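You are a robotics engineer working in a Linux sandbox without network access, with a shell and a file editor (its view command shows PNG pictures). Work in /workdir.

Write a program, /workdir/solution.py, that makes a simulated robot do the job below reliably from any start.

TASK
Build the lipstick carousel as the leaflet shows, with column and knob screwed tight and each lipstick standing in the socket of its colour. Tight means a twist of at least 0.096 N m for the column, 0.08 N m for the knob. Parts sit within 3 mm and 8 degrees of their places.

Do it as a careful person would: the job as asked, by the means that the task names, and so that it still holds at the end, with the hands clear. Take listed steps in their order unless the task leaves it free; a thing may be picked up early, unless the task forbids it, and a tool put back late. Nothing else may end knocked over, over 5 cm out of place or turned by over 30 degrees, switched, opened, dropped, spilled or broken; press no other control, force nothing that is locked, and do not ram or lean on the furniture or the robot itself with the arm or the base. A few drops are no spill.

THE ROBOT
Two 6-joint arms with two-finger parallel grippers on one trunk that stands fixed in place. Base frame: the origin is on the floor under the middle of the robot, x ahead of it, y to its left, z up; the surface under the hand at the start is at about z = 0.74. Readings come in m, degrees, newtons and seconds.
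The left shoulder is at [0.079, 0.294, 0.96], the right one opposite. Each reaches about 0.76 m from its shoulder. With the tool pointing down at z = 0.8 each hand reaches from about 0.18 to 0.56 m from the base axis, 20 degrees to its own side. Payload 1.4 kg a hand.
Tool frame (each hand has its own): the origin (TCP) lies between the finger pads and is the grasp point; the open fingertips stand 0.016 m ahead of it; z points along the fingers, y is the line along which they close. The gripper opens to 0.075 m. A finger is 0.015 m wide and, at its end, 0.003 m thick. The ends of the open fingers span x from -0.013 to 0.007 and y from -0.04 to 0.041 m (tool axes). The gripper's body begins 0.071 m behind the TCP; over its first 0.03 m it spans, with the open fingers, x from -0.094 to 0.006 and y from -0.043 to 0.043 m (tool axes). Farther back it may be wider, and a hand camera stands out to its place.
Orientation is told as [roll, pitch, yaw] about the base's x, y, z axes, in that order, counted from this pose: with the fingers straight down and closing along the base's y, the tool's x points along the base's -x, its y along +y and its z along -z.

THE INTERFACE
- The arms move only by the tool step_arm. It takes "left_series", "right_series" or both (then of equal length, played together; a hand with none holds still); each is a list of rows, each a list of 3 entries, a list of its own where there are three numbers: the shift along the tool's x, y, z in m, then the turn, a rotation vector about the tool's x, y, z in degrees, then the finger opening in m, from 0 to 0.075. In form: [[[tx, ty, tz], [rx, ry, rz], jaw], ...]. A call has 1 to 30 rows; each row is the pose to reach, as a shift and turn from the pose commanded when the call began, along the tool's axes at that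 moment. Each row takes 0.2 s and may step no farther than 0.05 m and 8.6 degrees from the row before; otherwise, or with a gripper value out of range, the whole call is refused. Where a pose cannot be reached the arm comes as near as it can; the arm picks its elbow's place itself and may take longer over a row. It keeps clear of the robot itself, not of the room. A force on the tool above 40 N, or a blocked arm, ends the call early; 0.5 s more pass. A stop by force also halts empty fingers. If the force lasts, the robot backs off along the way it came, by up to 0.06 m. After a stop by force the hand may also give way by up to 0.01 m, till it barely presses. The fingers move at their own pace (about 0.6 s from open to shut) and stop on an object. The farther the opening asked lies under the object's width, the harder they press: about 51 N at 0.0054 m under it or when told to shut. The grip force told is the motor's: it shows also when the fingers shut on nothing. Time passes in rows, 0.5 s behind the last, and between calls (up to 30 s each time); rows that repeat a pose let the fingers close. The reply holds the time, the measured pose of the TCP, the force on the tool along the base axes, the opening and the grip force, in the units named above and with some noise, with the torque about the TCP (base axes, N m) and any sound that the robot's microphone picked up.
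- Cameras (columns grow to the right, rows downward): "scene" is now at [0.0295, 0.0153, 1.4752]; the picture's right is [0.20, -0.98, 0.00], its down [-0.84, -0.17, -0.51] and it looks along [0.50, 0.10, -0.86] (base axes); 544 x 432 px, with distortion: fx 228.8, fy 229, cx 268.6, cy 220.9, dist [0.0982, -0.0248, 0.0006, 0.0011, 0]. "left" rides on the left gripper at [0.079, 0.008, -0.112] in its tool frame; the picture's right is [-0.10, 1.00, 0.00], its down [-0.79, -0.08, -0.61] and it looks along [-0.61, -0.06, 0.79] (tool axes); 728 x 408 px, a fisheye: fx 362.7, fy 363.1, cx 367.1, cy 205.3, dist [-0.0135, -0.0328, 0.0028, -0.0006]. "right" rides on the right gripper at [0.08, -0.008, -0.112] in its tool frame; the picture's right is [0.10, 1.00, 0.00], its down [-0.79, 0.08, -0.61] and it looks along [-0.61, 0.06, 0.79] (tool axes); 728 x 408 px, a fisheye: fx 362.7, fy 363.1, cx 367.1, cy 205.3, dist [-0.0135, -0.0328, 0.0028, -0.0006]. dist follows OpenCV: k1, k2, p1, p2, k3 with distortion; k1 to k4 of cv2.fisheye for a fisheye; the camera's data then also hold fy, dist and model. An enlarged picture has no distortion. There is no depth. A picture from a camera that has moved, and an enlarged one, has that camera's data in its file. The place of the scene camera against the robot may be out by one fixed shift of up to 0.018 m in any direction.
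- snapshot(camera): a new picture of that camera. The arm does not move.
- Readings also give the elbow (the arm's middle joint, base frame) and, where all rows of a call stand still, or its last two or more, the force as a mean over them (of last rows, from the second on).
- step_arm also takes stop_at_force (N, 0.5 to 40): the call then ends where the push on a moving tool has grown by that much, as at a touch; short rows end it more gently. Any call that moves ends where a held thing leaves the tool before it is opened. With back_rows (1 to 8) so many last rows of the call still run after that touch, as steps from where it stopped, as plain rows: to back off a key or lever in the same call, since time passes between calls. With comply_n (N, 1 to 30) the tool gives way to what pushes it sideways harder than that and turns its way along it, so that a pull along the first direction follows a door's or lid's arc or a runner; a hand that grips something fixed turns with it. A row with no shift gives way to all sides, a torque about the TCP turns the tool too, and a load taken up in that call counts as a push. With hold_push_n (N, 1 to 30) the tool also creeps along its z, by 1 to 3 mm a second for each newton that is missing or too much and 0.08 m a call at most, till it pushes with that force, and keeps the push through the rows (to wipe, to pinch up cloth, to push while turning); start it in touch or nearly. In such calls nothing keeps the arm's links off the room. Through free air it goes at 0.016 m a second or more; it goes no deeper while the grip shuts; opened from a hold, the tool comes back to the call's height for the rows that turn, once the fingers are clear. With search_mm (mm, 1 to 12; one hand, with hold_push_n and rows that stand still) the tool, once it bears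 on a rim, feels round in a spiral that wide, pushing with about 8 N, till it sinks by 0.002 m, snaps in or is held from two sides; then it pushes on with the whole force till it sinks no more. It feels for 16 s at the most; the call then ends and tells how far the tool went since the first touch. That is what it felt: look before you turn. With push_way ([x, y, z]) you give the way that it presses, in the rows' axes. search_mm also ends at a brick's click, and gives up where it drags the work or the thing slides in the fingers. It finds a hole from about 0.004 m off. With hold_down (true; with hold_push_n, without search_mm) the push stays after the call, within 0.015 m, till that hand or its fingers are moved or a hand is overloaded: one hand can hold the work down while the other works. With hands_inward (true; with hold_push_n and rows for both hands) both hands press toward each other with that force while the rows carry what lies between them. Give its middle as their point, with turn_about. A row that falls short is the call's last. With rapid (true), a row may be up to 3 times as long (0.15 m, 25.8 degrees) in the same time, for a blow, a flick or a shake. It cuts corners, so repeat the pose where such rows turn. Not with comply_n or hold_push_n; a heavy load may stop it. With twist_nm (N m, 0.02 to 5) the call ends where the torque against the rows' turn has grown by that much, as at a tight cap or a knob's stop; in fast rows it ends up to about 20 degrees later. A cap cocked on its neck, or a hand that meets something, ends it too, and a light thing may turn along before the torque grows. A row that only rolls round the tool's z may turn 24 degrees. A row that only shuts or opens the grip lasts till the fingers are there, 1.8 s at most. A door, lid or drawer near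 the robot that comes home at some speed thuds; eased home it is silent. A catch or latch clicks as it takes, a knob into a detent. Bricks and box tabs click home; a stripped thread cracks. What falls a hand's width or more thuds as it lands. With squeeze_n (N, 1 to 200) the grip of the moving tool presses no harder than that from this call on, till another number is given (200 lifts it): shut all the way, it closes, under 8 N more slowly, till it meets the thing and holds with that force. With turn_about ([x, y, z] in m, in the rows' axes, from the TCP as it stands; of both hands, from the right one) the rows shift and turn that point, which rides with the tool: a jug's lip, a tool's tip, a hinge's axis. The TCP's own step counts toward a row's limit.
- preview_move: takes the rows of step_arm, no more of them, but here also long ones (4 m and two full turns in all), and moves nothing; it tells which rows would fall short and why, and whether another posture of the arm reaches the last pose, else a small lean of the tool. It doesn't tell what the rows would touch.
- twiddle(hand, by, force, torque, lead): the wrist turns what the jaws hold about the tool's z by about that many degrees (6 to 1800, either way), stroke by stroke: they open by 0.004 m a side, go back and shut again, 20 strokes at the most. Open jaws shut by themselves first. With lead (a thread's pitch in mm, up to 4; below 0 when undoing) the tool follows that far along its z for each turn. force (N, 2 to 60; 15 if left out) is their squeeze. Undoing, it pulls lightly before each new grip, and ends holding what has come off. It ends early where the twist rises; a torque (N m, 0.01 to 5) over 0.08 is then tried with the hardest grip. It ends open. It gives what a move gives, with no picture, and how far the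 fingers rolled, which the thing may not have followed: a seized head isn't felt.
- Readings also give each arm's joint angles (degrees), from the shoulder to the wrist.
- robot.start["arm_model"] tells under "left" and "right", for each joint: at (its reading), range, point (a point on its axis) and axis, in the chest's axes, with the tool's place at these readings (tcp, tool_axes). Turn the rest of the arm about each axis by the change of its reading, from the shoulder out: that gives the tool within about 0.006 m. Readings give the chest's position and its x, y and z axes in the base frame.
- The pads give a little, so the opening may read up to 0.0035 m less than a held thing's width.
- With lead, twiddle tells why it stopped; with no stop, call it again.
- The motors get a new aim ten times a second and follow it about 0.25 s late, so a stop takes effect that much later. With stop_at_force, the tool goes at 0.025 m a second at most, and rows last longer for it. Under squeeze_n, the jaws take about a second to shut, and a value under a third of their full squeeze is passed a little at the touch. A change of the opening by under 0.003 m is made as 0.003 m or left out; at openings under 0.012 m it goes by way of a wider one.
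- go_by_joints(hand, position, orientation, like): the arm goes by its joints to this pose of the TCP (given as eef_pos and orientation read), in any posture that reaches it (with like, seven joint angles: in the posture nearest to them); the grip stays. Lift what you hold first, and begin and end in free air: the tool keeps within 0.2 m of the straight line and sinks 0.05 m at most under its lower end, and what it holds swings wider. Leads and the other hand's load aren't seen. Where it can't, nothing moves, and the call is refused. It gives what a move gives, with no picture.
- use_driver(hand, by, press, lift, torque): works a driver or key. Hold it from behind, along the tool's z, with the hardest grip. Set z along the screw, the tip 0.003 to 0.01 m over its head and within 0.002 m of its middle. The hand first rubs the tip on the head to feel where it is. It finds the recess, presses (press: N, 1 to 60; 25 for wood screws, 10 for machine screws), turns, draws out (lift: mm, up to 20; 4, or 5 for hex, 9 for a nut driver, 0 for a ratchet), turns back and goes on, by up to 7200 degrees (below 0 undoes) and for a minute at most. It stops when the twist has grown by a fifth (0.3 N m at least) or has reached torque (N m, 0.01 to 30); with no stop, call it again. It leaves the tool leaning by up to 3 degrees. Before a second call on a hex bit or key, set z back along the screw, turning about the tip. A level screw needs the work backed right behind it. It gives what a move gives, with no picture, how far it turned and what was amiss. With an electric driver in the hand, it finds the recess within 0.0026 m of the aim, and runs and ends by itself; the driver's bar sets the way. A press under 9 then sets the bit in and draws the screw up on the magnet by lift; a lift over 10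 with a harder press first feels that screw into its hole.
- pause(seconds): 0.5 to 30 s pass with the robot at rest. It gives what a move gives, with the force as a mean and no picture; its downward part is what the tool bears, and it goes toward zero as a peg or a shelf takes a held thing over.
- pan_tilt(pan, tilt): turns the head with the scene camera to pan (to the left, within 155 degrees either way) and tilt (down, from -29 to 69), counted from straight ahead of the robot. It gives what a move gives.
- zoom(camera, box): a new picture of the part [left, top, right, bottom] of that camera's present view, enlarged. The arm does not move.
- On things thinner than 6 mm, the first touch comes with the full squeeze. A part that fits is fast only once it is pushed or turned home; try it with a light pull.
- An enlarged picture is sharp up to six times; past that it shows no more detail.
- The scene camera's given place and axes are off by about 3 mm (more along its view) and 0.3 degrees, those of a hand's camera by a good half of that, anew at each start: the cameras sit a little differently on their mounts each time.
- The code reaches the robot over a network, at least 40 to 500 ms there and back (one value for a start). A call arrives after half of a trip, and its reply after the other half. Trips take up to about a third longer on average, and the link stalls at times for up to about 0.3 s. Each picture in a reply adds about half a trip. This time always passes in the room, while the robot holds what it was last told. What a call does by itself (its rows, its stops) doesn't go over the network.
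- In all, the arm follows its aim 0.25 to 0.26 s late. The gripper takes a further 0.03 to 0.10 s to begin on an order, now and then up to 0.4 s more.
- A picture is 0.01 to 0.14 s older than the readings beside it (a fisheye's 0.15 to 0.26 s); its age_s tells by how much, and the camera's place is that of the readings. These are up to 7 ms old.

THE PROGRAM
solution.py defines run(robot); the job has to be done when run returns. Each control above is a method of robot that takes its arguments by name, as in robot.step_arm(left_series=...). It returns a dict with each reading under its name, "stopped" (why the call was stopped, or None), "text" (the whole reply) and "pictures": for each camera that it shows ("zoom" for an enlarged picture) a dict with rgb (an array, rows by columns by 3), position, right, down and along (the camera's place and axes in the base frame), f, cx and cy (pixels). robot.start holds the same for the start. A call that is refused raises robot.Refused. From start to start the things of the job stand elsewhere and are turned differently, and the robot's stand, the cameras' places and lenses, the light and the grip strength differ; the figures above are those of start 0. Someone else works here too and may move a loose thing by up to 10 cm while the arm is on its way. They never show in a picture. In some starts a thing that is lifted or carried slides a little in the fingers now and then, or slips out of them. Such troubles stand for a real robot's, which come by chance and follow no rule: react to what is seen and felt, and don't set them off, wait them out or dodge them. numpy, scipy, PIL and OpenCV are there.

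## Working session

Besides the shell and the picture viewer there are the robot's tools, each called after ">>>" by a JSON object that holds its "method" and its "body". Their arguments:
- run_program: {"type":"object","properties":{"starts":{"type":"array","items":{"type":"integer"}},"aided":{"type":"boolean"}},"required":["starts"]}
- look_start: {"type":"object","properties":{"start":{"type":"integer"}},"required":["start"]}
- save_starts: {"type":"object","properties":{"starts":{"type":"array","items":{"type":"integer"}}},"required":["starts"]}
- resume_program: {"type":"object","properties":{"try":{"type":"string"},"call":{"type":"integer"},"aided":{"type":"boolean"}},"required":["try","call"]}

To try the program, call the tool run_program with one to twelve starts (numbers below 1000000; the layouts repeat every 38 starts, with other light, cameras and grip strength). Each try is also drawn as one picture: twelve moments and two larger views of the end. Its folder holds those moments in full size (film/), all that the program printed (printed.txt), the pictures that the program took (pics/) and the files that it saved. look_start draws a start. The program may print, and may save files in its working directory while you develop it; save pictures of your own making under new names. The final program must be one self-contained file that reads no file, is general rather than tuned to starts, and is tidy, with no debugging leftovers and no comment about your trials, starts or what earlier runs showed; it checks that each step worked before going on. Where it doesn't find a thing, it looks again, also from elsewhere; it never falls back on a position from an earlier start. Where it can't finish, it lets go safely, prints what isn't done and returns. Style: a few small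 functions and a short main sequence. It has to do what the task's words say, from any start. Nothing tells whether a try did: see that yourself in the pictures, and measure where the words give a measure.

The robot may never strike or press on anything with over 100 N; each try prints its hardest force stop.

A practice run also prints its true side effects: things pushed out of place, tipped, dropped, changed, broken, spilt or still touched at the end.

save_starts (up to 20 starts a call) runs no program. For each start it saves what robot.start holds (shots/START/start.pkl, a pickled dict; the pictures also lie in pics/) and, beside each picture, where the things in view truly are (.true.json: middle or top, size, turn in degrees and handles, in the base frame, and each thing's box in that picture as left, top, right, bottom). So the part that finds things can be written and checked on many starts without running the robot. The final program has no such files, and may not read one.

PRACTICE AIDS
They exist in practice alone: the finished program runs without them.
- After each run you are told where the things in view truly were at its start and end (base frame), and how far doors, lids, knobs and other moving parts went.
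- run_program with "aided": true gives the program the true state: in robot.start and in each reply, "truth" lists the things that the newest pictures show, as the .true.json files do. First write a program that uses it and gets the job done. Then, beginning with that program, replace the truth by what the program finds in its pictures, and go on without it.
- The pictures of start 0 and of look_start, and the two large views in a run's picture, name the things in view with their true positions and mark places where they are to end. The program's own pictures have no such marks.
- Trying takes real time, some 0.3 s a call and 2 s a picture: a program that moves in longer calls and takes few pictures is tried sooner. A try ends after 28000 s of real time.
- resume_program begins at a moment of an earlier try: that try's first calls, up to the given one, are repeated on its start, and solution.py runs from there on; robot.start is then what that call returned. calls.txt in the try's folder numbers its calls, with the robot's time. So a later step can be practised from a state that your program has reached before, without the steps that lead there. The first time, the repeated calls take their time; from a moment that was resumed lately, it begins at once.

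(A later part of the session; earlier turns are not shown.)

```bash
cd /workdir; cat src/60_bench.py src/65_search.py src/68_planning.py
```

```text
# ---------------------------------------------------------------- the work place

LOW_SPACE = (Shape().box((-235, -560, -200), (300, 560, 95)), HERE)
UNKNOWN_LEAFLET = (Shape().box((0, -400, -300), (300, 400, 0)), shift(0.115) @ SLOPE)


class Bench:
    """The robot at its table, and what it knows of the things there."""

    def __init__(self, robot):
        self.robot, self.arms = robot, [Arm(robot, "left"), Arm(robot, "right")]
        self.base, self.leaflet, self.views, self.sockets = HERE, UNKNOWN_LEAFLET, [], {}
        self.parts = [Part(kind) for kind in [DIVIDER] * 4 + LIPSTICKS + [LOWER_TIER, UPPER_TIER, COLUMN, KNOB, RING]]
        self.parts.append(Part(FOOT, "built", np.eye(4)))

    def part(self, kind):
        """A part of this kind; if there are several, one that is not yet built in."""
        return min((part for part in self.parts if part.kind is kind), key=lambda part: part.state == "built")

    def things(self, *but):
        """All that an arm has to keep clear of."""
        things = [(BOARD, HERE), (ROOM, HERE), (STAND, self.base), self.leaflet]
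        things += [(part.kind.shape, part.pose) for part in self.parts
                   if part.state in ("loose", "built") and part not in but]
        return things + [arm.body() for arm in self.arms if arm not in but]

    def hiders(self, arm, *but):
        """The things that may hide something from an arm's camera, with what it holds."""
        return self.things(arm, *but) + ([(arm.part.kind.shape, arm.held)] if arm.part else [])

    def scene_view(self, reply):
        """The scene camera's view in a reply, placed as it is told, with the robot masked out."""
        picture = reply["pictures"]["scene"]
        view = View(picture, self.base @ camera_place(picture), colour_cast(picture))
        for arm in self.arms:
            balls = arm.body()[0].balls
            view.mask(balls[:, None, :3] + (balls[:, None, 3:] + 10 * MM) * circle(8) @ view.place[:3, :3].T, 0)
        view.mask([carry(self.base, grid([-0.08, 0.175], np.linspace(-0.43, 0.43, 5), [0.86]))], 0)
        return view

    def stand_at(self, base):
        self.base = base
        for arm in self.arms:
            arm.shoulder = base @ SHOULDERS[arm.side]

    def find_own_place(self):
        """Finds the board with the scene camera, then with each hand's camera."""
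        board = find_board(self.scene_view(self.robot.start))
        for arm in self.arms:
            arm.follow([arm.q, HOME])
        for pan in (0, 30, -15):
            if board is None:
                self.arms[0].follow([self.arms[0].q, HOME + [pan * DEG, 0, 0, 0, 0, 0]])
                if "head pan, tilt" in self.robot.start:
                    self.robot.pan_tilt(pan=pan, tilt=55)
                board = find_board(self.scene_view(self.robot.snapshot(camera="scene")))
        if board is None:
            raise Trouble("the board is not to be seen")
        self.stand_at(inv(frame(Z, board[:3, 3], board[:3, 0])))
        offsets = []
        for arm in self.arms:
            self.calibrate(arm)
            offsets.append((arm.tool - arm.shoulder @ arm.read)[:3, 3])
        self.stand_at(pose(at=0.8 * np.mean(offsets, 0)) @ self.base)

    def calibrate(self, arm):
        """Learns anew where an arm truly is, from two looks at the foot."""
        arm.calibration, seen = Calibration(arm.shoulder), []
        for _ in range(6):
            view = self.look_at([0, -0.04, 0], [arm], 0.33, self.views[-2:])
            seen.append(view.located)
            if seen[-2:] == [True, True]:
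                return
            if seen[-2:] == [True, False]:
                arm.calibration = Calibration(arm.shoulder)
        raise Trouble(f"the {arm.side} camera does not find the board")

    def go(self, arm, tool):
        """Brings a tool to a pose by a way that is clear, and high if it can be."""
        for shunned, margin in (([LOW_SPACE], 22 * MM), ([], 22 * MM), ([], 12 * MM), ([], 5 * MM)):
            route = arm.route(tool, self.things(arm), shunned, margin)
            if route is not None:
                return arm.follow(route)
        raise Trouble(f"no clear way for the {arm.side} arm")

    def park(self, arm):
        if np.abs(arm.q - HOME).max() > 12 * DEG:
            self.go(arm, arm.shoulder @ link_frames(HOME)[-1])

    def travel(self, arm, tool):
        """Like go, after the other arm has made room."""
        self.park(self.arms[arm is self.arms[0]])
        self.go(arm, tool)

    def look(self, arm):
        """A view of a hand's camera, placed by the board if that is in it."""
        view = arm.picture()
        view.arm, view.located = arm, arm.locate(view, self.hiders(arm)[2:])
        self.views = self.views[-23:] + [view]
        return view

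    def outlook(self, arm, target, distance, earlier):
        """The merit of the best look at a place from a new side, and the tool's pose for it."""
        around, steep = grid(np.arange(24) * 15 * DEG, np.arange(10, 56, 9) * DEG).T
        tools = pose(at=target) @ spin(Z, around) @ DOWN @ spin(Y, 26 * DEG - steep)
        tools = tools @ pose(at=distance * spin(Y, -26 * DEG)[:3, 2] * -1 - arm.mount[:3, 3])
        tools = tools[arm.reach(tools) > 2 * DEG]
        things = self.things(*self.arms)
        tools = tools[arm.room(tools, things + [LOW_SPACE], arm.balls()) > 25 * MM]
        if not len(tools):
            return -9, None
        ways = unit(carry(tools, arm.mount[:3, 3]) - target)
        sight = clearance(target + ways[:, None] * np.linspace(0.05, 0.2, 12)[:, None], things).min(1)
        merit = 10 * sight - np.abs(np.arccos(ways[:, 2]) - 28 * DEG) - norm((arm.joints(tools) - arm.q) * STRIDES, axis=1)
        for view in earlier:
            merit -= np.exp(-(norm(ways - unit(view.place[:3, 3] - target), axis=1) / 0.4) ** 2)
        return merit.max(), tools[merit.argmax()]

    def look_at(self, target, arms=None, distance=0.27, earlier=()):
        """Takes a look at a place with the one of the arms that suits best."""
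        for farther in (1, 1.2, 1.45):
            options = [(*self.outlook(arm, np.array(target), distance * farther, earlier), arm) for arm in arms or self.arms]
            _, tool, arm = max(options, key=lambda option: option[0])
            if tool is not None:
                self.travel(arm, tool)
                return self.look(arm)
        raise Trouble("no outlook on that place")
# ---------------------------------------------------------------- keeping track of the parts

TABLE_SPACE = np.array([(-0.23, -0.54, TABLE), (0.33, 0.54, 0.076)])
SURVEY = [(-0.12, 0), (-0.12, 0.18), (-0.12, 0.36), (0.12, 0.36), (0.12, 0.18)]


def survey(bench):
    """Looks over the whole table, and finds the leaflet."""
    for arm, side in zip(bench.arms[::-1], (-1, 1)):
        for x, y in SURVEY:
            with contextlib.suppress(Trouble):
                bench.look_at([x if y else side * x, side * y, 0], [arm], 0.29)
    leaflet = find_leaflet(bench.views) if bench.leaflet is UNKNOWN_LEAFLET else None
    if leaflet is not None:
        bench.leaflet = LEAFLET, leaflet


def space_round(place, reach):
    return np.clip(place + np.outer([-1, 1], [reach, reach, 1]), TABLE_SPACE[0], TABLE_SPACE[1] + 0.11 * Z)


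def best_fit(bench, kind, hull):
    """Where the recent views show a part of this kind best. Dividers are sought in the rack first."""
    hiders = bench.things(*bench.arms)
    stowed = [shift(x * MM, y * MM) for x, y in RACK if kind is DIVIDER]
    stowed = [T for T in stowed if clearance(carry(T, [[0, 0, 0.04]]), hiders) > 5 * MM]
    for T in stowed:
        fit = fit_part(kind, [(lean, True) for lean in T @ kind.leans], bench.views, hiders + [(kind.shape, U) for U in stowed if U is not T])
        if fit and fit.sure:
            return fit
    return find_part(kind, hull, bench.views, hiders)


def search(bench, space):
    """Finds lost parts in a space from the recent views, with closer looks at those in doubt."""
    hull = Hull(bench.views, *space, bench.things(*bench.arms))
    for looks in (0, 3):
        for part in [part for part in bench.parts if part.state == "lost"]:
            fit = best_fit(bench, part.kind, hull)
            for _ in range(looks):
                if fit and not fit.sure and fit.share > 0.2:
                    middle = (fit.pose @ part.kind.middle)[:3, 3]
                    bench.look_at(middle, None, 0.22, best_views(bench.views, part.kind, fit.pose))
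                    near = Hull(bench.views, *space_round(middle, 0.04 + part.kind.size), bench.things(*bench.arms))
                    fit = best_fit(bench, part.kind, near)
            if fit and fit.sure:
                part.state, part.pose, part.flat = "loose", fit.pose, fit.flat
                hull.clear([(part.kind.shape, part.pose)])


def find_lost(bench):
    """Looks for the lost parts: first round where they were last, then all over the table."""
    for part in bench.parts:
        if part.state == "lost" and part.pose is not None:
            bench.views, place = [], part.middle * [1, 1, 0]
            for _ in range(3):
                bench.look_at(place, None, 0.3, bench.views)
            search(bench, space_round(place, 0.13 + part.kind.size))
    for _ in range(2):
        if any(part.state == "lost" for part in bench.parts):
            bench.views = []
            survey(bench)
            search(bench, TABLE_SPACE)
    for part in bench.parts:
        part.state = "missing" if part.state == "lost" else part.state


def see_part(bench, part, views, doubt, least=0.42):
    """Corrects a loose part's pose by views. Returns the share of its edges that they bear out.

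    One view alone is not trusted to find a part that has moved, unless that lies flat.
    """
    kind, hiders = part.kind, bench.things(part, *bench.arms)
    near, far = (kind.doubt(part.pose, move, part.flat) for move in (doubt, 7 * MM))
    fit = max((Fit(kind.shape, T, near, views, hiders, 4 * MM, slop=0.25 * MM) for T in part.pose @ kind.leans),
              key=lambda fit: fit.merit)
    if fit.share < (0.6 if part.flat else 0.45) and (part.flat or len(views) > 1):
        fit = track(kind, fit.pose, near, far, views, hiders)
    if fit.share < least:
        part.state = "lost"
        raise Trouble(f"the {kind.name} is not where it should be")
    part.pose = fit.pose
    return fit.share


def follow_carousel(bench, view):
    """Corrects the built parts by a view: the foot may slide, and the tiers may turn."""
    built = [part for part in bench.parts if part.state == "built"]
    plate = max((part for part in built if part.kind in (FOOT, LOWER_TIER, UPPER_TIER)), key=lambda part: part.middle[2])
    near, far = (spread([0.15 * DEG, 0.15 * DEG, 2 * DEG], [move, move, height]) for move, height in ((1.5 * MM, 0.8 * MM), (8 * MM, 0.1 * MM)))
    fit = track(plate.kind, plate.pose, near, far, [view], bench.hiders(view.arm, plate))
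    if fit.share < 0.25 and fit.total > 150:
        raise Trouble("the carousel is not where it should be")
    if fit.share < 0.35 or fit.count < 30:
        return False
    change = frame(Z, [*fit.pose[:2, 3], plate.pose[2, 3]], fit.pose[:3, 0]) @ inv(plate.pose)
    level, slide = plate.pose[2, 3], pose(at=(change @ plate.pose - plate.pose)[:3, 3])
    for part in built:
        part.pose = (change if part.pose[2, 3] >= level else slide) @ part.pose
    return True


def read_collars(bench):
    """Finds out from the colours of the collars which socket each lipstick belongs in."""
    tier, views, match = bench.part(UPPER_TIER), [], np.zeros((5, 5))
    for _ in range(5):
        view = bench.look_at(tier.middle, None, 0.2, views)
        views.append(view)
        if follow_carousel(bench, view):
            for socket, collar in enumerate(carry(tier.pose, COLLARS.reshape(-1, 3)).reshape(COLLARS.shape)):
                shown = view.shows(collar) & in_sight(view.place[:3, 3], collar + 1 * MM * Z, bench.hiders(view.arm, tier))
                for column, kind in enumerate(LIPSTICKS):
                    match[socket, column] += view.pick(view.likeness(kind.colour), view.project(collar))[shown].sum() / len(collar)
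        sockets = linear_sum_assignment(-np.log(match.T + 0.01))[1]
        plain = (match.argmax(1)[sockets] == range(5)) & (match[sockets, range(5)] > 0.3)
        if len(views) > 1 and plain.sum() >= 4:
            bench.sockets = dict(zip(LIPSTICKS, SOCKETS[sockets] * MM))
            return
    raise Trouble("the colours of the collars are not plain")
# ---------------------------------------------------------------- planning a part's way

class Seat:
    """Where a part may be put: poses told from the part that bears it, and how deep it goes in."""

    def __init__(self, base, places, depth=0.0):
        self.base, self.depth, self.rise = base, depth, max(depth + 12 * MM, 30 * MM)
        self.own_places = places.reshape(-1, 4, 4)

    @property
    def places(self):
        return self.base.pose @ self.own_places

    def nearest(self, T):
        return self.places[norm(gap(self.places, T) * np.repeat([0.03, 1], 3), axis=1).argmin()]

    def has(self, part):
        """Whether a part stands in this seat."""
        tilt, off = norm((part.pose - self.nearest(part.pose))[:3, 2:], axis=0)
        return tilt < 8 * DEG and off < 2.8 * MM


GROUND = Part(None, "built", HERE)
CAROUSEL = (Shape().tube(78, 0, 90).tube(58, 0, 183), HERE)
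# On the post, in millimetres: the height at which a part comes to rest, and how far it sinks to it.
ON_POST = {RING: (16, 50), LOWER_TIER: (24, 42), COLUMN: (60, 6), UPPER_TIER: (106, 36), KNOB: (140, 2)}
TIGHT = {COLUMN: 56 * MM, KNOB: 131 * MM}
PITCH = 1.5 * MM
DETOUR = 2.0


def free_slots(bench, divider, base, slots, depth):
    """Those of the slots that no other divider fills, as a seat."""
    others = [thing for thing in bench.things(divider) if thing[0] is DIVIDER.shape]
    free = clearance(carry(base.pose @ slots, 30 * MM * Z), others) > 10 * MM
    return Seat(base, slots[free][:, None] @ turns(360, 180), depth)


def seat_for(bench, part):
    """A part's seat in the carousel. Till the collars are read, a lipstick's is only near its true one."""
    kind = part.kind
    if kind is DIVIDER:
        return free_slots(bench, part, bench.part(LOWER_TIER), turns(360, 90) @ shift(45 * MM, 0, 5 * MM), 10 * MM)
    if kind in bench.sockets:
        return Seat(bench.part(UPPER_TIER), shift(*bench.sockets[kind], 5 * MM) @ turns(360, ROUND), 17 * MM)
    height, depth = ON_POST.get(kind, (111, 17))
    return Seat(bench.part(FOOT), shift(z=height * MM) @ turns(360, ROUND), depth * MM)


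def stations(bench, part):
    """Poses in which a part can be set down safely, on free spots well within reach."""
    kind, things = part.kind, bench.things(part, *bench.arms) + [CAROUSEL]
    x, y = grid(np.arange(-0.165, 0.1, 0.015), np.arange(-0.42, 0.43, 0.015)).T
    spots = np.column_stack([x, y, np.where(beyond_board(x, y) > 0, TABLE, 0)])[np.abs(beyond_board(x, y)) > kind.size]
    disc = np.vstack([(kind.size + 6 * MM) * share * circle(20) for share in (0.3, 0.65, 1)]) + 4 * MM * Z
    spots = spots[clearance(spots[:, None] + disc, things).min(1) > 3.5 * MM]
    room = clearance(spots + 25 * MM * Z, things[2:], kind.size + 60 * MM) + RANDOM.uniform(0, 10 * MM, len(spots))
    chosen = [spots[peaks(spots, room - 0.5 * np.abs(norm((spots - arm.shoulder[:3, 3])[:, :2], axis=1) - 0.34), 4, 0.07)]
              for arm in bench.arms]
    rests = np.concatenate([turns(360, 30) @ kind.postures[-1][0], STANDING[:kind.period == ROUND]])
    return (pose(at=np.unique(np.vstack(chosen), axis=0))[:, None] @ rests).reshape(-1, 4, 4)


def best_move(bench, part, seat):
    """The best way for one of the arms to take a part straight to a seat, or None."""
    things = bench.things(part, *bench.arms)
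    found = [move for arm in bench.arms for move in moves(arm, part.kind, part.pose, seat.places, things, seat.rise)[:1]]
    return max(found, key=lambda move: move.merit, default=None)


def best_detour(bench, part, seat):
    """The first move of the best way to a seat by way of stations, with the whole way's merit."""
    kind, things, stops = part.kind, bench.things(part, *bench.arms), stations(bench, part)
    grips, edges = RANDOM.permutation(grips_for(kind))[:300], NO_WAY
    for arm in bench.arms:
        accesses = [Access(arm, grips, kind.alike(T), things + [CAROUSEL], LIFT) for T in stops]
        for ends in ((kind.alike(part.pose), things, LIFT), (seat.places, things, seat.rise)):
            accesses.append(Access(arm, grips, *ends))
            accesses[-1].confirm(grips["merit"], 4000)
        merits = np.array([access.merits.max(1) for access in accesses]) + grips["merit"] / 2
        edges = np.maximum(edges, (merits[:, None] + merits).max(2))
    first, edges[-2] = edges[-2, :-2].copy(), NO_WAY
    rest = -dijkstra(DETOUR - edges.T, indices=len(stops) + 1)[:-2]
    found = []
    for stop in np.argsort(-first - rest)[:8]:
        move = first[stop] + rest[stop] > NO_WAY and len(found) < 3 and best_move(bench, part, Seat(GROUND, kind.alike(stops[stop])))
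        if move:
            found.append(move._replace(merit=move.merit + rest[stop]))
    return max(found, key=lambda move: move.merit, default=None)


def in_the_way(bench, part):
    """Whether the finished carousel would touch a part, or hinder the hands from taking it."""
    kind, things = part.kind, bench.things(part, *bench.arms) + [CAROUSEL]
    room = room_for(kind.skin, part.pose, [CAROUSEL], 0.1)
    if not 8 * MM < room < 0.09:
        return room < 0.09
    for arm in bench.arms:
        access = Access(arm, grips_for(kind), kind.alike(part.pose), things, LIFT)
        access.confirm(access.grips["merit"])
        if (access.merits.max(1) + access.grips["merit"]).max() > -2:
            return False
    return True


def longest_run(good):
    """The indices of the longest unbroken run of good places round a circle."""
    order = np.roll(np.arange(len(good)), -np.argmin(good))
    return max(np.split(order, np.flatnonzero(~good[order])), key=len)[1:]


def best_stroke(bench, part):
    """The arm and the grip that can turn a part farthest clockwise, and the part's poses on the way."""
    grips, places, options = grips_for(part.kind), part.pose @ turns(-360, -7.5), []
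    grips = grips[(grips["width"] > 22 * MM) & (grips["tool"][:, 2, 2] < -np.cos(35 * DEG))]
    grips = RANDOM.permutation(grips)[:150]
    for arm in bench.arms:
        access = Access(arm, grips, places, bench.things(part, *bench.arms), 0)
        access.confirm(grips["merit"], access.merits.size)
        for grip, merits in zip(grips, access.merits):
            run = longest_run(merits > -2.5)
            if len(run) > 8:
                options.append((3 * np.log(len(run)) + grip["merit"] + merits[run].mean(), arm, grip, places[run]))
    if not options:
        raise Trouble(f"no hand can turn the {part.kind.name}")
    return max(options, key=lambda option: option[0])[1:]
```

```bash
cd /workdir; cat src/70_handling.py src/80_main.py; cat tools/devrun.py
```

```text
# ---------------------------------------------------------------- taking, putting and screwing

SQUEEZE = 40


def pinch(arm, squeeze):
    arm.jaws(0, squeeze_n=squeeze)
    if not arm.holds():
        raise Trouble("the fingers did not find the part")


def take(bench, part, move):
    """Looks at a part from close by, pinches it and lifts it."""
    arm, grip, part.pose = move.arm, move.grip["tool"], move.start
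    arm.span, arm.opening = move.grip["width"], move.grip["width"] + SPARE
    bench.travel(arm, part.pose @ grip @ BACK)
    see_part(bench, part, [bench.look(arm)], 1.5 * MM)
    if arm.miss(part.pose @ grip @ BACK) > 9 * MM:
        raise Trouble(f"the {part.kind.name} has moved")
    part.state = "lost"
    arm.move(part.pose @ grip @ shift(z=-22 * MM), 10 * MM)
    arm.move(part.pose @ grip, 6 * MM)
    if arm.miss(part.pose @ grip) > 1.2 * MM:
        arm.move(part.pose @ grip)
    pinch(arm, SQUEEZE)
    off = gap(HERE, inv(part.pose @ grip) @ arm.tool)
    arm.part, arm.grip, part.state = part, grip @ pose(off[:3] * Y, off[3:] * (X + Z)), "held"
    arm.move(shift(z=LIFT) @ arm.tool, 8 * MM)


def see_grip(bench, arm, view):
    """Corrects the grip by a view of the held part, which may have turned and slid in the fingers."""
    tool, held = arm.tool, arm.held
    to_part = repivot((held - tool)[:3, 3])
    near, far = (to_part @ spread([stiff, turn, stiff], [move, move / 8, move], tool[:3, :3]) @ to_part.T
                 for stiff, turn, move in ((0.7 * DEG, 1.5 * DEG, 0.8 * MM), (0.3 * DEG, 8 * DEG, 3 * MM)))
    fit = track(arm.part.kind, held, near + spread(0, 0.4 * MM), far, [view], bench.things(*bench.arms), 0.15 * MM)
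    arm.grip = inv(fit.pose) @ tool


def touch_down(arm, tool, drops):
    """Lowers the tool step by step from a pose till it falls behind. Returns how far it has sunk."""
    for drop in drops:
        arm.drive([shift(z=-drop) @ tool], touch=True)
        sunk = (tool - arm.tool)[2, 3]
        if sunk < drop - 2.2 * MM:
            break
    return sunk


def feel_in(arm, mouth, depth, ways):
    """Dabs the held part on and round the mouth of its seat, given as a pose of the tool, till it
    slips in. ways are the two level directions in which to try.

    A shallow seat is told from its rim by first touching down beside it.
    """
    beside = pose(at=4 * MM * unit(np.cross(Z, (mouth - arm.shoulder)[:3, 3])) * (depth < 7 * MM)) @ mouth
    for height in (11, 7.5, 4):
        arm.move(shift(z=height * MM) @ beside, 6 * MM)
    rim = touch_down(arm, beside, np.arange(1.5, 9, 1.5) * MM) if depth < 7 * MM else 0
    row = np.arange(-10, 1)
    stir = 1.8 * MM * np.sin(2 * np.pi * row[:, None] / [5, 7])
    sunk = rim + np.interp(row, [-10, -8, 0], [-4.5, -1, 3]) * MM
    for aside in np.vstack([[0, 0], 1.5 * MM * circle(5)[[0, 2, 4, 1, 3], :2], 3 * MM * circle(3)[:, :2]]):
        lifted = shift(z=3 * MM) @ arm.tool
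        arm.drive([lifted, *pose(at=(aside + stir) @ ways - np.outer(sunk, Z)) @ mouth], rest=0, touch=True)
        drops = rim + np.arange(4.5 * MM, min(depth + 3.5 * MM, 8 * MM), 3 * MM)
        if touch_down(arm, pose(at=aside @ ways) @ mouth, drops) > rim + min(0.55 * depth, 5 * MM):
            off = (arm.tool - mouth)[:3, 3] @ ways.T @ ways - rim * Z
            arm.grip = inv(pose(at=-off) @ arm.held) @ arm.tool
            return True
    return False


def slip_in(arm, goal, depth):
    return feel_in(arm, shift(z=depth) @ goal @ arm.grip, depth, np.array([X, Y]))


def tip_in(arm, goal, depth):
    """Sets one corner of the held divider into its slot, draws it to the slot's end and rights it."""
    def tipped(end, inward, sunk, angle, aside=0.0):
        corner = shift(end * (25 - inward) * MM, aside, depth - sunk * MM)
        return goal @ corner @ spin(Y, end * angle * DEG) @ shift(-end * 25 * MM) @ arm.grip

    ends = np.array([-1, 1])
    end = ends[np.argmax(np.minimum(arm.reach(tipped(ends, 5, 0, 10)), 3 * DEG) + ends * arm.grip[0, 3] / 10)]
    if not feel_in(arm, tipped(end, 5, 0, 10), depth, np.array([goal[:3, 1], 0 * Y])):
        return False
    row = np.arange(-21, 1)
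    inward, angle = np.interp(row, [-21, -17, -4, 0], [5, -3, -3, 0]), np.interp(row, [-16, -4], [10, 0])
    arm.drive(tipped(end, inward, 6, angle, 1.2 * MM * np.sin(2 * np.pi * row / 5)), rest=0, touch=True)
    return touch_down(arm, tipped(end, 0, 0, 0), [6 * MM, 8.5 * MM]) > 5.5 * MM


def let_go(arm):
    """Lets a part come to rest between the barely opened fingers, then draws the hand back."""
    arm.jaws(arm.span + 3 * MM, rest=5)
    arm.jaws(arm.span + SPARE)
    arm.part = None
    arm.move(arm.tool @ BACK, 10 * MM)


def put(bench, arm, seat, goal):
    """Brings the held part into a seat, lets go of it and sees where it has come to rest."""
    part = arm.part
    enter = tip_in if part.kind is DIVIDER else slip_in
    for _ in range(4):
        if arm.miss(shift(z=seat.rise) @ goal @ arm.grip) > 5 * MM:
            bench.travel(arm, shift(z=seat.rise) @ goal @ arm.grip)
        view = bench.look(arm)
        follow_carousel(bench, view)
        see_grip(bench, arm, view)
        goal = seat.nearest(goal)
        if arm.miss(shift(z=seat.rise) @ goal @ arm.grip) < 12 * MM:
            if not seat.depth or enter(arm, goal, seat.depth):
                break
            arm.move(shift(z=seat.rise) @ goal @ arm.grip, 6 * MM)
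    else:
        raise Trouble(f"the {part.kind.name} does not go in")
    if not seat.depth:
        arm.move(shift(z=8 * MM) @ goal @ arm.grip, 6 * MM)
    arm.move(goal @ arm.grip, 4 * MM, touch=True)
    part.state, part.pose, part.flat = "loose", goal, not seat.depth
    let_go(arm)
    views = [bench.look(arm)]
    follow_carousel(bench, views[0])
    part.pose = seat.nearest(goal)
    if see_part(bench, part, views, 0.7 * MM, 0) < 0.65:
        part.pose = seat.nearest(goal)
        see_part(bench, part, views + [bench.look_at(part.middle, None, 0.22, views)], 0.7 * MM)


def set_down(bench, arm):
    """Puts the held part on a free spot, or a divider back in the rack."""
    part, grips = arm.part, np.array([(arm.grip, arm.span, 0)], GRIP)
    arm.move(shift(z=50 * MM) @ arm.tool, 8 * MM)
    seats = [Seat(GROUND, np.array([part.kind.alike(T) for T in stations(bench, part)]))]
    if part.kind is DIVIDER:
        seats.insert(0, free_slots(bench, part, GROUND, shift(*np.transpose(RACK) * MM), 12 * MM))
    for seat in seats:
        access = Access(arm, grips, seat.places, bench.things(*bench.arms), seat.rise)
        access.confirm(grips["merit"])
        if access.merits.max(initial=NO_WAY) > NO_WAY:
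            return put(bench, arm, seat, seat.places[access.merits.argmax()])
    raise Trouble(f"there is no place to set the {part.kind.name} down")


def turn(arm, way, squeeze, press, **options):
    """Pinches at the first of these poses, turns through them pressing down, and goes back open.

    Returns whether a twist stopped it.
    """
    if arm.miss(way[0]) > 1.5 * MM:
        arm.settle(way[0])
    pinch(arm, squeeze)
    sunk = np.minimum(np.arange(1, len(way) + 1) * 1.5 * MM, press)
    stopped = arm.drive(shift(z=-sunk) @ way, touch=True, **options)
    arm.jaws(arm.span + SPARE)
    arm.drive(way[np.argmin([arm.miss(tool) for tool in way])::-1])
    return stopped


def screw(bench, part):
    """Turns a part down its thread with a grip that slips at the end, then firmly till it is tight."""
    slack = part.pose[2, 3] - TIGHT[part.kind]
    part.pose = shift(z=-slack) @ part.pose
    arm, grip, places = best_stroke(bench, part)
    arm.span, arm.opening = grip["width"], grip["width"] + SPARE
    bench.travel(arm, places[0] @ grip["tool"] @ BACK)
    way = inv(part.pose) @ places @ grip["tool"]
    follow_carousel(bench, bench.look(arm))
    way = part.pose @ way
    slow = np.concatenate([between(a, b, 1, 1.6 * DEG) for a, b in zip(way[:5], way[1:])])
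    for _ in range(5):
        while slack > 0.05 * PITCH:
            steps = min(len(way) - 1, int(48 * slack / PITCH) + 3)
            turn(arm, shift(z=slack) @ way[:steps + 1], 15, 2 * MM)
            slack -= PITCH * steps / 48
        if sum(turn(arm, slow, 35, 4 * MM, twist_nm=0.16) for _ in range(2)) == 2:
            break
        slack = 0.4 * PITCH
    let_go(arm)
    view = bench.look(arm)
    follow_carousel(bench, view)
    doubt = spread(0.3 * DEG, [0.5 * MM, 0.5 * MM, 3 * MM])
    height = Fit(part.kind.shape, part.pose, doubt, [view], bench.hiders(arm, part), slop=0.25 * MM).pose[2, 3]
    if slack > 0.1 * PITCH or height > TIGHT[part.kind] + 2.5 * MM:
        part.pose = shift(z=max(height - TIGHT[part.kind], 0)) @ part.pose
        raise Trouble(f"the {part.kind.name} is not tight")
# ---------------------------------------------------------------- the job

def bring(bench, part, move, seat=None):
    """Carries out a move to a seat, or else to a station."""
    take(bench, part, move)
    put(bench, move.arm, seat or Seat(GROUND, move.goal), move.goal)


def make_room(bench, part):
    """Moves a part aside if it lies too near the carousel."""
    move = part.state == "loose" and in_the_way(bench, part) and best_detour(bench, part, seat_for(bench, part))
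    if move:
        bring(bench, part, move)


def build_in(bench, part):
    """Brings a part into its seat, setting it down on the way if it needs a new grip."""
    if part.state == "missing":
        part.state = "lost"
        raise Trouble(f"the {part.kind.name} is not to be found")
    for _ in range(6):
        seat = seat_for(bench, part)
        if seat.has(part):
            part.state, part.pose = "built", frame(Z, seat.nearest(part.pose)[:3, 3], part.pose[:3, 0])
            return
        move = best_move(bench, part, seat)
        detour = (not move or move.merit < -DETOUR - 0.5) and best_detour(bench, part, seat)
        if detour and (not move or detour.merit > move.merit):
            bring(bench, part, detour)
        elif move:
            bring(bench, part, move, seat)
    raise Trouble(f"the {part.kind.name} does not get into its seat")


def check(bench, *parts):
    """Looks at the carousel from all round, and puts back those of the parts that have left their seats."""
    views = []
    for _ in range(4):
        views.append(bench.look_at(bench.part(FOOT).middle + 50 * MM * Z, None, 0.25, views))
        follow_carousel(bench, views[-1])
    for part in parts:
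        if part.state == "built":
            part.state = "loose"
            see_part(bench, part, views, 0.7 * MM, 0.3)
        build_in(bench, part)


def free_hands(bench):
    """Empties both hands; a part that has left the fingers is lost."""
    for arm in bench.arms:
        if arm.part and arm.holds():
            set_down(bench, arm)
        elif arm.part:
            arm.part.state, arm.part.pose = "lost", arm.held
        if arm.opening == 0:
            let_go(arm)


def insist(bench, step, *parts):
    """Does a step; after trouble it frees the hands, finds what is lost and tries again."""
    for attempts_left in range(7, -1, -1):
        try:
            free_hands(bench)
            find_lost(bench)
            return step(bench, *parts)
        except Trouble:
            if not attempts_left:
                raise


def steps_for(bench):
    """The leaflet's steps in their order, after making room for them."""
    ring, lower, upper, column, knob = map(bench.part, (RING, LOWER_TIER, UPPER_TIER, COLUMN, KNOB))
    dividers, lipsticks = bench.parts[:4], list(map(bench.part, LIPSTICKS))
    return ([(make_room, part) for part in (upper, column, knob, *lipsticks)]
            + [(build_in, part) for part in (ring, lower, *dividers)] + [(check, *dividers)]
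            + [(build_in, column), (screw, column), (build_in, upper), (build_in, knob), (screw, knob), (read_collars,)]
            + [(build_in, part) for part in lipsticks] + [(check, *dividers, *lipsticks)])


def run(robot):
    bench = Bench(robot)
    steps = steps_for(bench)
    try:
        bench.find_own_place()
        while steps:
            insist(bench, *steps[0])
            steps.pop(0)
    except Trouble as trouble:
        left = [f"{step.__name__.replace('_', ' ')} {part.kind.name}" for step, *parts in steps for part in parts if step is not make_room]
        print(f"Stopped because {trouble}. Not done: {', '.join(left)}.")
    with contextlib.suppress(Trouble):
        free_hands(bench)
        for arm in bench.arms:
            bench.park(arm)
# ---- development harness
import pickle, time, os, sys, traceback, json
np.set_printoptions(linewidth=200,suppress=True,precision=2)
LOG=open('log.txt','w')
def log(*a): print(*a,file=LOG,flush=True)
class Spy:
    def __init__(s,r): s.r=r; s.start=r.start; s.Refused=r.Refused; s.n=0; s.hist=[]; s.clock=0; s.pics=0; s.last=None
    def __getattr__(s,n):
        f=getattr(s.r,n)
        def g(**kw):
            r=f(**kw); s.n+=1; s.clock=r.get('clock',s.clock); s.last=r
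            if n in('snapshot','zoom'): s.seen=r.get('truth'); s.pics+=1; s.hist.append(s.seen)
            if r.get('stopped'): log('   stopped',s.n,r['stopped'][11:].replace('the torque grew by the amount asked','torque')[:70].split(';')[0])
            return r
        return g
KINDS={k.name:k for k in [FOOT,RING,LOWER_TIER,UPPER_TIER,DIVIDER,COLUMN,KNOB]+LIPSTICKS}
class Pk(pickle.Pickler):
    def persistent_id(s,o):
        if isinstance(o,Kind): return o.name
        if isinstance(o,Spy): return 'robot'
        if o is LEAFLET: return 'LEAFLET'
        if o is UNKNOWN_LEAFLET: return 'UNKNOWN_LEAFLET'
def checkpoint(bench,name,views=0):
    v=bench.views; bench.views=[dict(vars(w),maps={},arm=bench.arms.index(w.arm),rgb=cv2.imencode('.png',w.rgb)[1],masked=cv2.imencode('.png',w.masked)[1]) for w in v[len(v)-min(views,len(v)):]]
    st=dict(vars(bench),seen=getattr(bench.robot,'seen',None)); st['arms']=[dict(vars(a),calibration=vars(a.calibration),part=a.part and bench.parts.index(a.part),reply=None) for a in bench.arms]; st['parts']=[vars(p) for p in bench.parts]; st['n']=bench.robot.n
    with open(f'cp_{name}.pkl','wb') as f: Pk(f).dump(st)
    bench.views=v
def restore(robot,path):
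    class U(pickle.Unpickler):
        def persistent_load(s,i): return robot if i=='robot' else KINDS.get(i) or globals()[i]
    st=U(open(path,'rb')).load(); b=Bench.__new__(Bench); robot.n=st.pop('n')
    def mk(c,d): o=c.__new__(c); o.__dict__.update(d); return o
    st['parts']=[mk(Part,d) for d in st['parts']]
    st['arms']=[mk(Arm,dict({'lag':np.zeros(6)}|d,calibration=mk(Calibration,d['calibration']),part=None if d['part'] is None else st['parts'][d['part']])) for d in st['arms']]
    if len(st['parts'])<15: st['parts'].append(Part(FOOT,'built',np.eye(4)))
    st['views']=[mk(View,dict(d,arm=st['arms'][d['arm']],rgb=cv2.imdecode(d['rgb'],-1),masked=cv2.imdecode(d['masked'],-1))) for d in st['views']]
    robot.seen=st.pop('seen',None); st.setdefault('sockets',{}); b.__dict__.update(st); return b
def true_board(robot):
    o=[o for o in robot.start['truth'] if o['name']=='carousel foot'][0]
    return shift(*o['centre'][:2],.752)@spin(Z,(o['yaw']+90)*DEG)
def vs_truth(bench,kind,T):
    """estimate minus truth (mm), tilt est/true"""
    c=(T@kind.middle)[:3,3]; L=[o for o in (getattr(bench.robot,'seen',None) or []) if o['name'] in kind.name]
    if not L: return None
    Bi=inv(bench.TB); o=min(L,key=lambda o:norm(carry(Bi,o['centre'])-c))
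    return ((c-carry(Bi,o['centre']))/MM).round(1).tolist(),round(float(np.degrees(np.arccos(np.clip(T[2,2],-1,1)))),1),o['tilt']
def keep(view,name): checkpoint(B,f'v{name}',1)
U=np.repeat([1/DEG,1/MM],3)
def r1(v,n=1): return str(np.round(v,n).tolist()).replace(' ','')
def tr(robot,*names): return ' '.join(f"{o['name'][-6:]}{r1(carry(inv(B.TB),o['centre'])/MM,0)}y{o['yaw']:.0f}t{o['tilt']}" for o in getattr(robot,'seen',None) or [] if any(n in o['name'] for n in names))
def tilt(T): return round(np.degrees(np.arccos(np.clip(-T[2,2],-1,1))))
B=None
def hook(name,before=None,after=None):
    f=globals()[name]
    @functools.wraps(f)
    def g(*a,**k):
        c=before and before(*a,**k)
        try: r=f(*a,**k)
        except Trouble as e:
            if not getattr(e,'told',0): e.told=1; log(f' !! {name} call {B.robot.n}: {e}')
            raise
        after and after(r,c,*a,**k); return r
    globals()[name]=g
def trace(bench):
    global B; B=bench; R=bench.robot
    if 'truth' in R.start and not hasattr(bench,'TB'): bench.TB=true_board(R)
    F=lambda f:f'{f.share:.2f}/{f.total}'
    def begin(b,step,*p):
        if step is not make_room or p[0].kind is UPPER_TIER: checkpoint(b,str(R.n))
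        if step is not make_room: log(f'## {b.step} {step.__name__} {p and p[0].kind.name} call {R.n} t {R.clock:.0f}')
    hook('insist',begin)
    hook('make_room',lambda b,p:(R.n,),lambda r,c,b,p:R.n>c[0] and log('   made room',p.kind.name))
    hook('find_lost',lambda b:[p for p in b.parts if p.state=='lost'],lambda r,c,b:c and log(f' found call {R.n}',[(p.kind.name[:6],p.state[0],p.pose is not None and r1(p.middle/MM,0),p.pose is not None and 180-tilt(p.pose),int(p.flat)) for p in c]))
    hook('take',lambda b,p,m:log(f' take {p.kind.name} {m.arm.side} call {R.n} merit {m.merit:.1f} w {m.grip["width"]/MM:.0f} at {r1(m.grip["tool"][:3,3]/MM,0)} tilts {tilt(m.start@m.grip["tool"])} {tilt(m.goal@m.grip["tool"])} from {r1(m.start[:3,3]/MM,0)} to {r1(m.goal[:3,3]/MM,0)} {180-tilt(m.goal)}'))
    hook('pinch',None,lambda r,c,arm,s:abs(arm.width-arm.span+.001)>.0012 and log(f'   pinch {arm.width/MM:.1f}'))
    hook('see_grip',lambda b,a,v:(a.held,keep(v,R.n)),lambda f,c,b,a,v:log('   grip',r1(gap(c[0],a.held)*U),F(last[a.part.kind]),'' if v.located else 'UNLOCATED',vs_truth(B,a.part.kind,a.held) or ''))
    last={}
    hook('track',None,lambda f,c,k,*a:last.update({k:f}))
    dabs=[]
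    hook('touch_down',None,lambda r,c,a,t,d:dabs.append(round(r/MM,1)))
    hook('feel_in',lambda a,*x:(dabs.clear(),a.grip),lambda r,c,a,m,d,w:log('   dabs',r1(dabs),r1(gap(a.tool@inv(c[1]),a.held)[3:]/MM)))
    hook('turn',None,lambda r,c,a,w,s,p,**k:k and (r or log('   firm no stop')))
    hook('see_part',lambda b,p,v,*a:(p.pose,checkpoint(b,f'v{R.n}',len(v))),lambda r,c,b,p,v,*a:log('   part',r1(gap(c[0],p.pose)*U),f'{r:.2f}/{len(v)*100}','' if v[-1].located else 'UNLOCATED',vs_truth(B,p.kind,p.pose) or ''))
    def fc(r,c,b,v):
        p=max(c,key=lambda p:p.middle[2]); d=gap(c[p],p.pose)*U
        if last[p.kind].total and(not r or norm(d)>1.5 or last[p.kind].share<.55): log('   carousel',r,r1(d[2:5]),F(last[p.kind]),r1(p.pose[:2,3]/MM),tr(R,'foot'))
    hook('follow_carousel',lambda b,v:{p:p.pose for p in b.parts if p.state=='built' and p.kind in(FOOT,LOWER_TIER,UPPER_TIER)},fc)
    for n in('slip_in','tip_in'): hook(n,None,lambda r,c,a,g,d:r or log('   enter',r,r1(gap(HERE,inv(g)@a.held)*U),a.force))
    hook('let_go',lambda a:a.part and log('   let go',r1(gap(a.part.pose,a.held)*U),a.force))
    hook('best_stroke',None,lambda r,c,b,p:log(f' stroke {r[0].side} {7.5*(len(r[2])-1)} deg at {r1(r[1]["tool"][:3,3]/MM,0)} tilt {tilt(r[1]["tool"])}'))
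    hook('screw',None,lambda r,c,b,p:log('   screwed',tr(R,'foot','column','knob','tier')))
    hook('read_collars',None,lambda r,c,b:log('   sockets',{k.colour:int(norm(SOCKETS*MM-v,axis=1).argmin()) for k,v in b.sockets.items()}))
    hook('search',lambda b,s:checkpoint(b,f's{R.n}',24))
    for n in('put','set_down','build_in','free_hands','best_detour'): hook(n)
def verdict(b):
    if not b.robot.seen: return ''
    L=max(b.robot.hist[-4:],key=len); Bi=inv(b.TB); by=lambda n:[(carry(Bi,o['centre'])/MM,o) for o in L if o['name']==n]
    col=by('column')[0][0]; bad=[]
    for n,r,z,k in(('lower tier',0,39,1),('upper tier',0,118,1),('column',0,99,1),('knob',0,145,1),('divider',45,59,4),('lipstick',42,147,5)):
        if len(by(n))!=k: bad.append(f'{len(by(n))} {n}')
        for c,o in by(n):
            if abs(norm((c-col)[:2])-r)>2 or abs(c[2]-z)>1.2 or o['tilt']>3: bad.append(f"{n} {r1(c-col*[1,1,0],0)} t{o['tilt']}")
    return f"{bad or 'OK'} foot {r1(col[:2],0)}"
def carry_on(bench,skip=0,stop=99):
    trace(bench); steps=[(globals()[s.__name__],*p) for s,*p in steps_for(bench)]
    try:
        if not skip and not hasattr(bench,'placed'): bench.find_own_place(); bench.placed=1
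        for k,s in enumerate(steps):
            if skip<=k<stop: bench.step=k; insist(bench,*s)
        log('## DONE',bench.robot.n,bench.robot.clock); print('done',verdict(bench))
    except Trouble as e: print('trouble',bench.step,e)
    except Exception: log(traceback.format_exc()); print('CRASH',traceback.format_exc()[-300:])
    checkpoint(bench,'end')
    with contextlib.suppress(Trouble):
        free_hands(bench)
        for arm in bench.arms: bench.park(arm)
```

```bash
cd /workdir; cat runs/027_start3/log.txt | cut -c1-220; sed -n 280,330p runs/027_start3/calls.txt | cut -c1-160
```

```text
## 12 build_in divider call 105 t 0
 take divider left call 105 merit -0.0 w 3 at [13.0,0.0,52.0] tilts 0 0 from [48.0,148.0,0.0] to [42.0,16.0,29.0] 0
   part [0.0,0.0,-0.5,0.2,-0.7,-0.0] 0.88/100  ([0.1, -0.8, 0.1], 0.0, 0)
   grip [0.2,-0.2,-0.3,0.5,0.4,-0.0] 0.94/62  ([0.5, -0.0, -0.1], 0.7, 1)
   dabs [7.6] [-0.1,0.3,0.0]
   let go [0.4,-0.5,0.2,1.5,1.1,-0.1] [0.2 0.4 2.4]
   part [-0.6,0.5,-0.3,0.4,-0.1,0.2] 0.91/100  ([-0.7, -0.3, 0.2], 0.7, 0)
## 13 build_in divider call 127 t 296
 take divider left call 127 merit -0.0 w 3 at [13.0,0.0,52.0] tilts 0 0 from [48.0,177.0,-0.0] to [-16.0,43.0,29.0] 0
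   part [-0.0,-0.0,-0.4,0.2,0.4,-0.0] 0.85/100  ([0.3, -0.1, -0.3], 0.0, 0)
   grip [0.3,-0.1,-0.3,0.3,-0.2,0.1] 0.92/64  ([0.9, -0.8, 0.1], 0.5, 0)
   dabs [5.6] [-1.0,-0.4,0.0]
   let go [0.0,0.1,0.2,0.6,0.3,0.6] [-0.6 -1.4  1.2]
   part [0.3,-0.1,0.4,-0.0,0.8,-0.2] 0.85/100  ([0.5, 0.0, -0.2], 0.3, 0)
## 14 check divider call 149 t 335
   carousel True [1.7,0.4,1.4] 0.70/343 [0.8,0.6] l foot[0.0,0.0,33.0]y-90t0
   part [5.4,2.4,-1.7,-1.5,1.0,0.2] 0.82/400  ([-0.4, 0.5, 0.1], 5.9, 6)
   part [0.4,-1.1,-1.8,-0.4,-1.7,0.1] 0.84/400  ([1.2, -0.2, 0.1], 1.1, 0)
   part [5.7,2.0,-1.3,1.3,-1.1,0.1] 0.82/400  ([0.1, -0.3, -0.1], 6.1, 6)
   part [0.1,0.0,-1.7,0.8,1.5,0.2] 0.91/400  ([0.3, -0.0, 0.2], 0.1, 0)
## 15 build_in column call 158 t 356
 take column left call 158 merit -4.0 w 25 at [-12.0,0.0,22.0] tilts 20 2 from [-58.0,-85.0,13.0] to [-113.0,399.0,1.0] 90
   part [0.0,-0.0,0.1,0.3,0.3,0.0] 0.62/100  ([0.4, 0.9, 0.7], 90.0, 90)
   grip [-0.9,-1.3,0.3,-0.6,0.3,0.5] 0.65/82 UNLOCATED ([0.2, -0.7, 1.2], 92.0, 91)
   let go [-0.1,-0.1,0.1,0.2,0.7,1.4] [0.2 2.6 3.7]
   part [-0.0,-0.0,0.2,-0.2,0.9,0.0] 0.76/100 UNLOCATED ([-0.3, -0.2, 0.5], 90.0, 90)
 take column left call 174 merit -0.7 w 25 at [-10.0,0.0,44.0] tilts 31 59 from [-113.0,399.0,1.0] to [1.0,1.0,60.0] 0
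   part [-0.0,-0.0,0.1,0.7,-0.5,0.0] 0.89/100 UNLOCATED ([0.4, -0.7, 0.5], 90.0, 90)
   grip [0.0,-0.1,-0.0,-0.0,0.2,0.3] 0.76/87 UNLOCATED ([-0.4, -0.8, -2.2], 0.1, 1)
   dabs [2.7,2.6,2.7,2.8,8.2] [1.1,2.1,2.7]
   let go [-0.7,0.2,-0.1,-0.6,-0.7,0.7] [3.2 1.1 1.3]
   part [0.1,-0.1,0.0,-0.5,0.4,-0.5] 0.77/100 UNLOCATED ([-0.3, 1.4, -0.5], 0.1, 0)
## 16 screw column call 204 t 460
 stroke left 217.5 deg at [-3.0,0.0,53.0] tilt 4
   carousel True [0.7,0.1,-2.4] 0.61/287 [0.4,-1.3] l foot[0.0,0.0,33.0]y-90t0
   firm no stop
   firm no stop
   stopped 256 row 3 (left hand): torque
   firm no stop
   stopped 273 row 3 (left hand): torque
   stopped 277 row 3 (left hand): torque
   screwed r tier[1.0,0.0,39.0]y-71t0 r tier[33.0,-319.0,12.0]y-54t0 column[0.0,0.0,99.0]y55t0 knob[31.0,-195.0,14.0]y96t0 l foot[0.0,0.0,33.0]y-91t0
## 17 build_in upper tier call 283 t 674
 take upper tier left call 283 merit -1.4 w 25 at [-6.0,-5.0,25.0] tilts 44 44 from [33.0,-319.0,0.0] to [1.0,-1.0,106.0] 0
   part [0.0,0.0,-0.2,1.3,-0.6,0.0] 0.59/100  ([1.4, -0.4, -0.2], 0.0, 0)
   carousel True [0.7,1.2,0.9] 0.84/49 [1.7,-0.5] l foot[0.0,0.0,33.0]y-91t0
   grip [-0.5,0.2,0.4,-0.0,-0.2,-0.2] 0.44/294  ([0.8, 0.9, -0.9], 1.3, 1)
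   dabs [5.8] [0.6,-1.6,0.0]
   let go [-0.2,0.0,0.1,-0.1,0.1,0.8] [ 0.2 -0.9  0.3]
   carousel True [-2.2,-1.0,-0.5] 0.60/107 [0.7,-1.0] l foot[0.0,0.0,33.0]y-91t0
   part [-0.4,0.4,0.1,-0.6,1.0,-0.7] 0.58/100  ([0.2, 0.0, -1.0], 0.6, 0)
   part [-0.1,-0.0,-0.1,-0.2,1.5,-0.6] 0.73/200  ([0.5, 0.5, -0.8], 0.1, 0)
## 18 build_in knob call 305 t 719
 take knob left call 305 merit -0.0 w 27 at [0.0,0.0,25.0] tilts 8 9 from [31.0,-195.0,0.0] to [1.0,-1.0,140.0] 0
   part [0.0,0.0,-0.0,3.6,-4.6,0.0] 0.88/100 UNLOCATED ([3.8, -4.5, -0.2], 0.1, 0)
 !! follow_carousel call 315: the carousel is not where it should be
   grip [-1.6,0.2,0.1,-1.0,-6.5,-0.7] 0.74/46  ([0.3, -0.9, -1.3], 1.2, 2)
   let go [0.0,-0.1,-0.1,-0.0,1.1,0.3] [ 0.2 -1.5  0.1]
   part [-0.0,0.0,0.0,0.3,2.4,-0.0] 0.78/100  ([0.3, -0.6, -0.5], 0.0, 0)
 take knob left call 324 merit -0.0 w 27 at [0.0,0.0,25.0] tilts 9 9 from [-135.0,-238.0,-12.0] to [1.0,-1.0,140.0] 0
   part [0.0,0.0,-0.0,0.1,0.1,-0.0] 0.85/100  ([0.4, -0.5, -0.5], 0.0, 0)
   carousel True [7.9,-2.9,0.7] 0.89/316 [-2.2,-0.3] l foot[-2.0,0.0,33.0]y-90t0
   grip [0.5,0.9,-0.0,-0.3,0.1,-0.3] 0.74/58  ([-0.0, -0.1, -0.2], 1.1, 0)
   dabs [1.5,2.6] [-0.8,1.1,1.5]
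   let go [-0.0,-0.2,-0.1,0.5,-0.2,1.1] [-1.9  1.8  2.1]
   part [-1.4,0.3,-0.0,-0.2,-0.1,-0.1] 0.87/100  ([0.6, -0.0, -0.6], 1.4, 0)
## 19 screw knob call 345 t 792
 stroke left 217.5 deg at [-2.0,0.0,16.0] tilt 7
   firm no stop
   firm no stop
   stopped 442 row 6 (left hand): torque
   stopped 448 row 4 (left hand): torque
   screwed r tier[-1.0,0.0,39.0]y-72t0 r tier[-1.0,-1.0,118.0]y-47t0 column[-1.0,0.0,99.0]y54t0 knob[-1.0,0.0,145.0]y92t0 l foot[-1.0,0.0,33.0]y-91t0
## DONE 454 1078.5
280 670.3 s step_arm
281 671.6 s step_arm
282 673.7 s step_arm
283 673.9 s snapshot
284 681.2 s step_arm
285 681.3 s snapshot
286 683.7 s step_arm
287 685.4 s step_arm
288 686.5 s step_arm
289 688.2 s step_arm
290 690.3 s step_arm
291 696.8 s step_arm
292 696.9 s snapshot
293 698.9 s step_arm
294 700.0 s step_arm
295 701.1 s step_arm
296 704.2 s step_arm
297 705.3 s step_arm
298 706.4 s step_arm
299 708.9 s step_arm
300 710.8 s step_arm
301 712.2 s step_arm
302 714.3 s step_arm
303 714.5 s snapshot
304 718.7 s step_arm
305 718.9 s snapshot
306 724.0 s step_arm
307 728.0 s step_arm
308 728.1 s snapshot
309 729.8 s step_arm
310 731.7 s step_arm
311 732.8 s step_arm
312 734.5 s step_arm
313 736.4 s step_arm
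314 741.6 s step_arm
315 741.8 s snapshot
316 745.2 s step_arm
317 749.6 s step_arm
318 749.8 s snapshot
319 752.0 s step_arm
320 753.2 s step_arm
321 755.1 s step_arm
322 756.6 s step_arm
323 758.8 s step_arm
324 759.0 s snapshot
325 761.9 s step_arm
326 762.0 s snapshot
327 763.7 s step_arm
328 765.4 s step_arm
329 767.2 s step_arm
330 769.1 s step_arm
```

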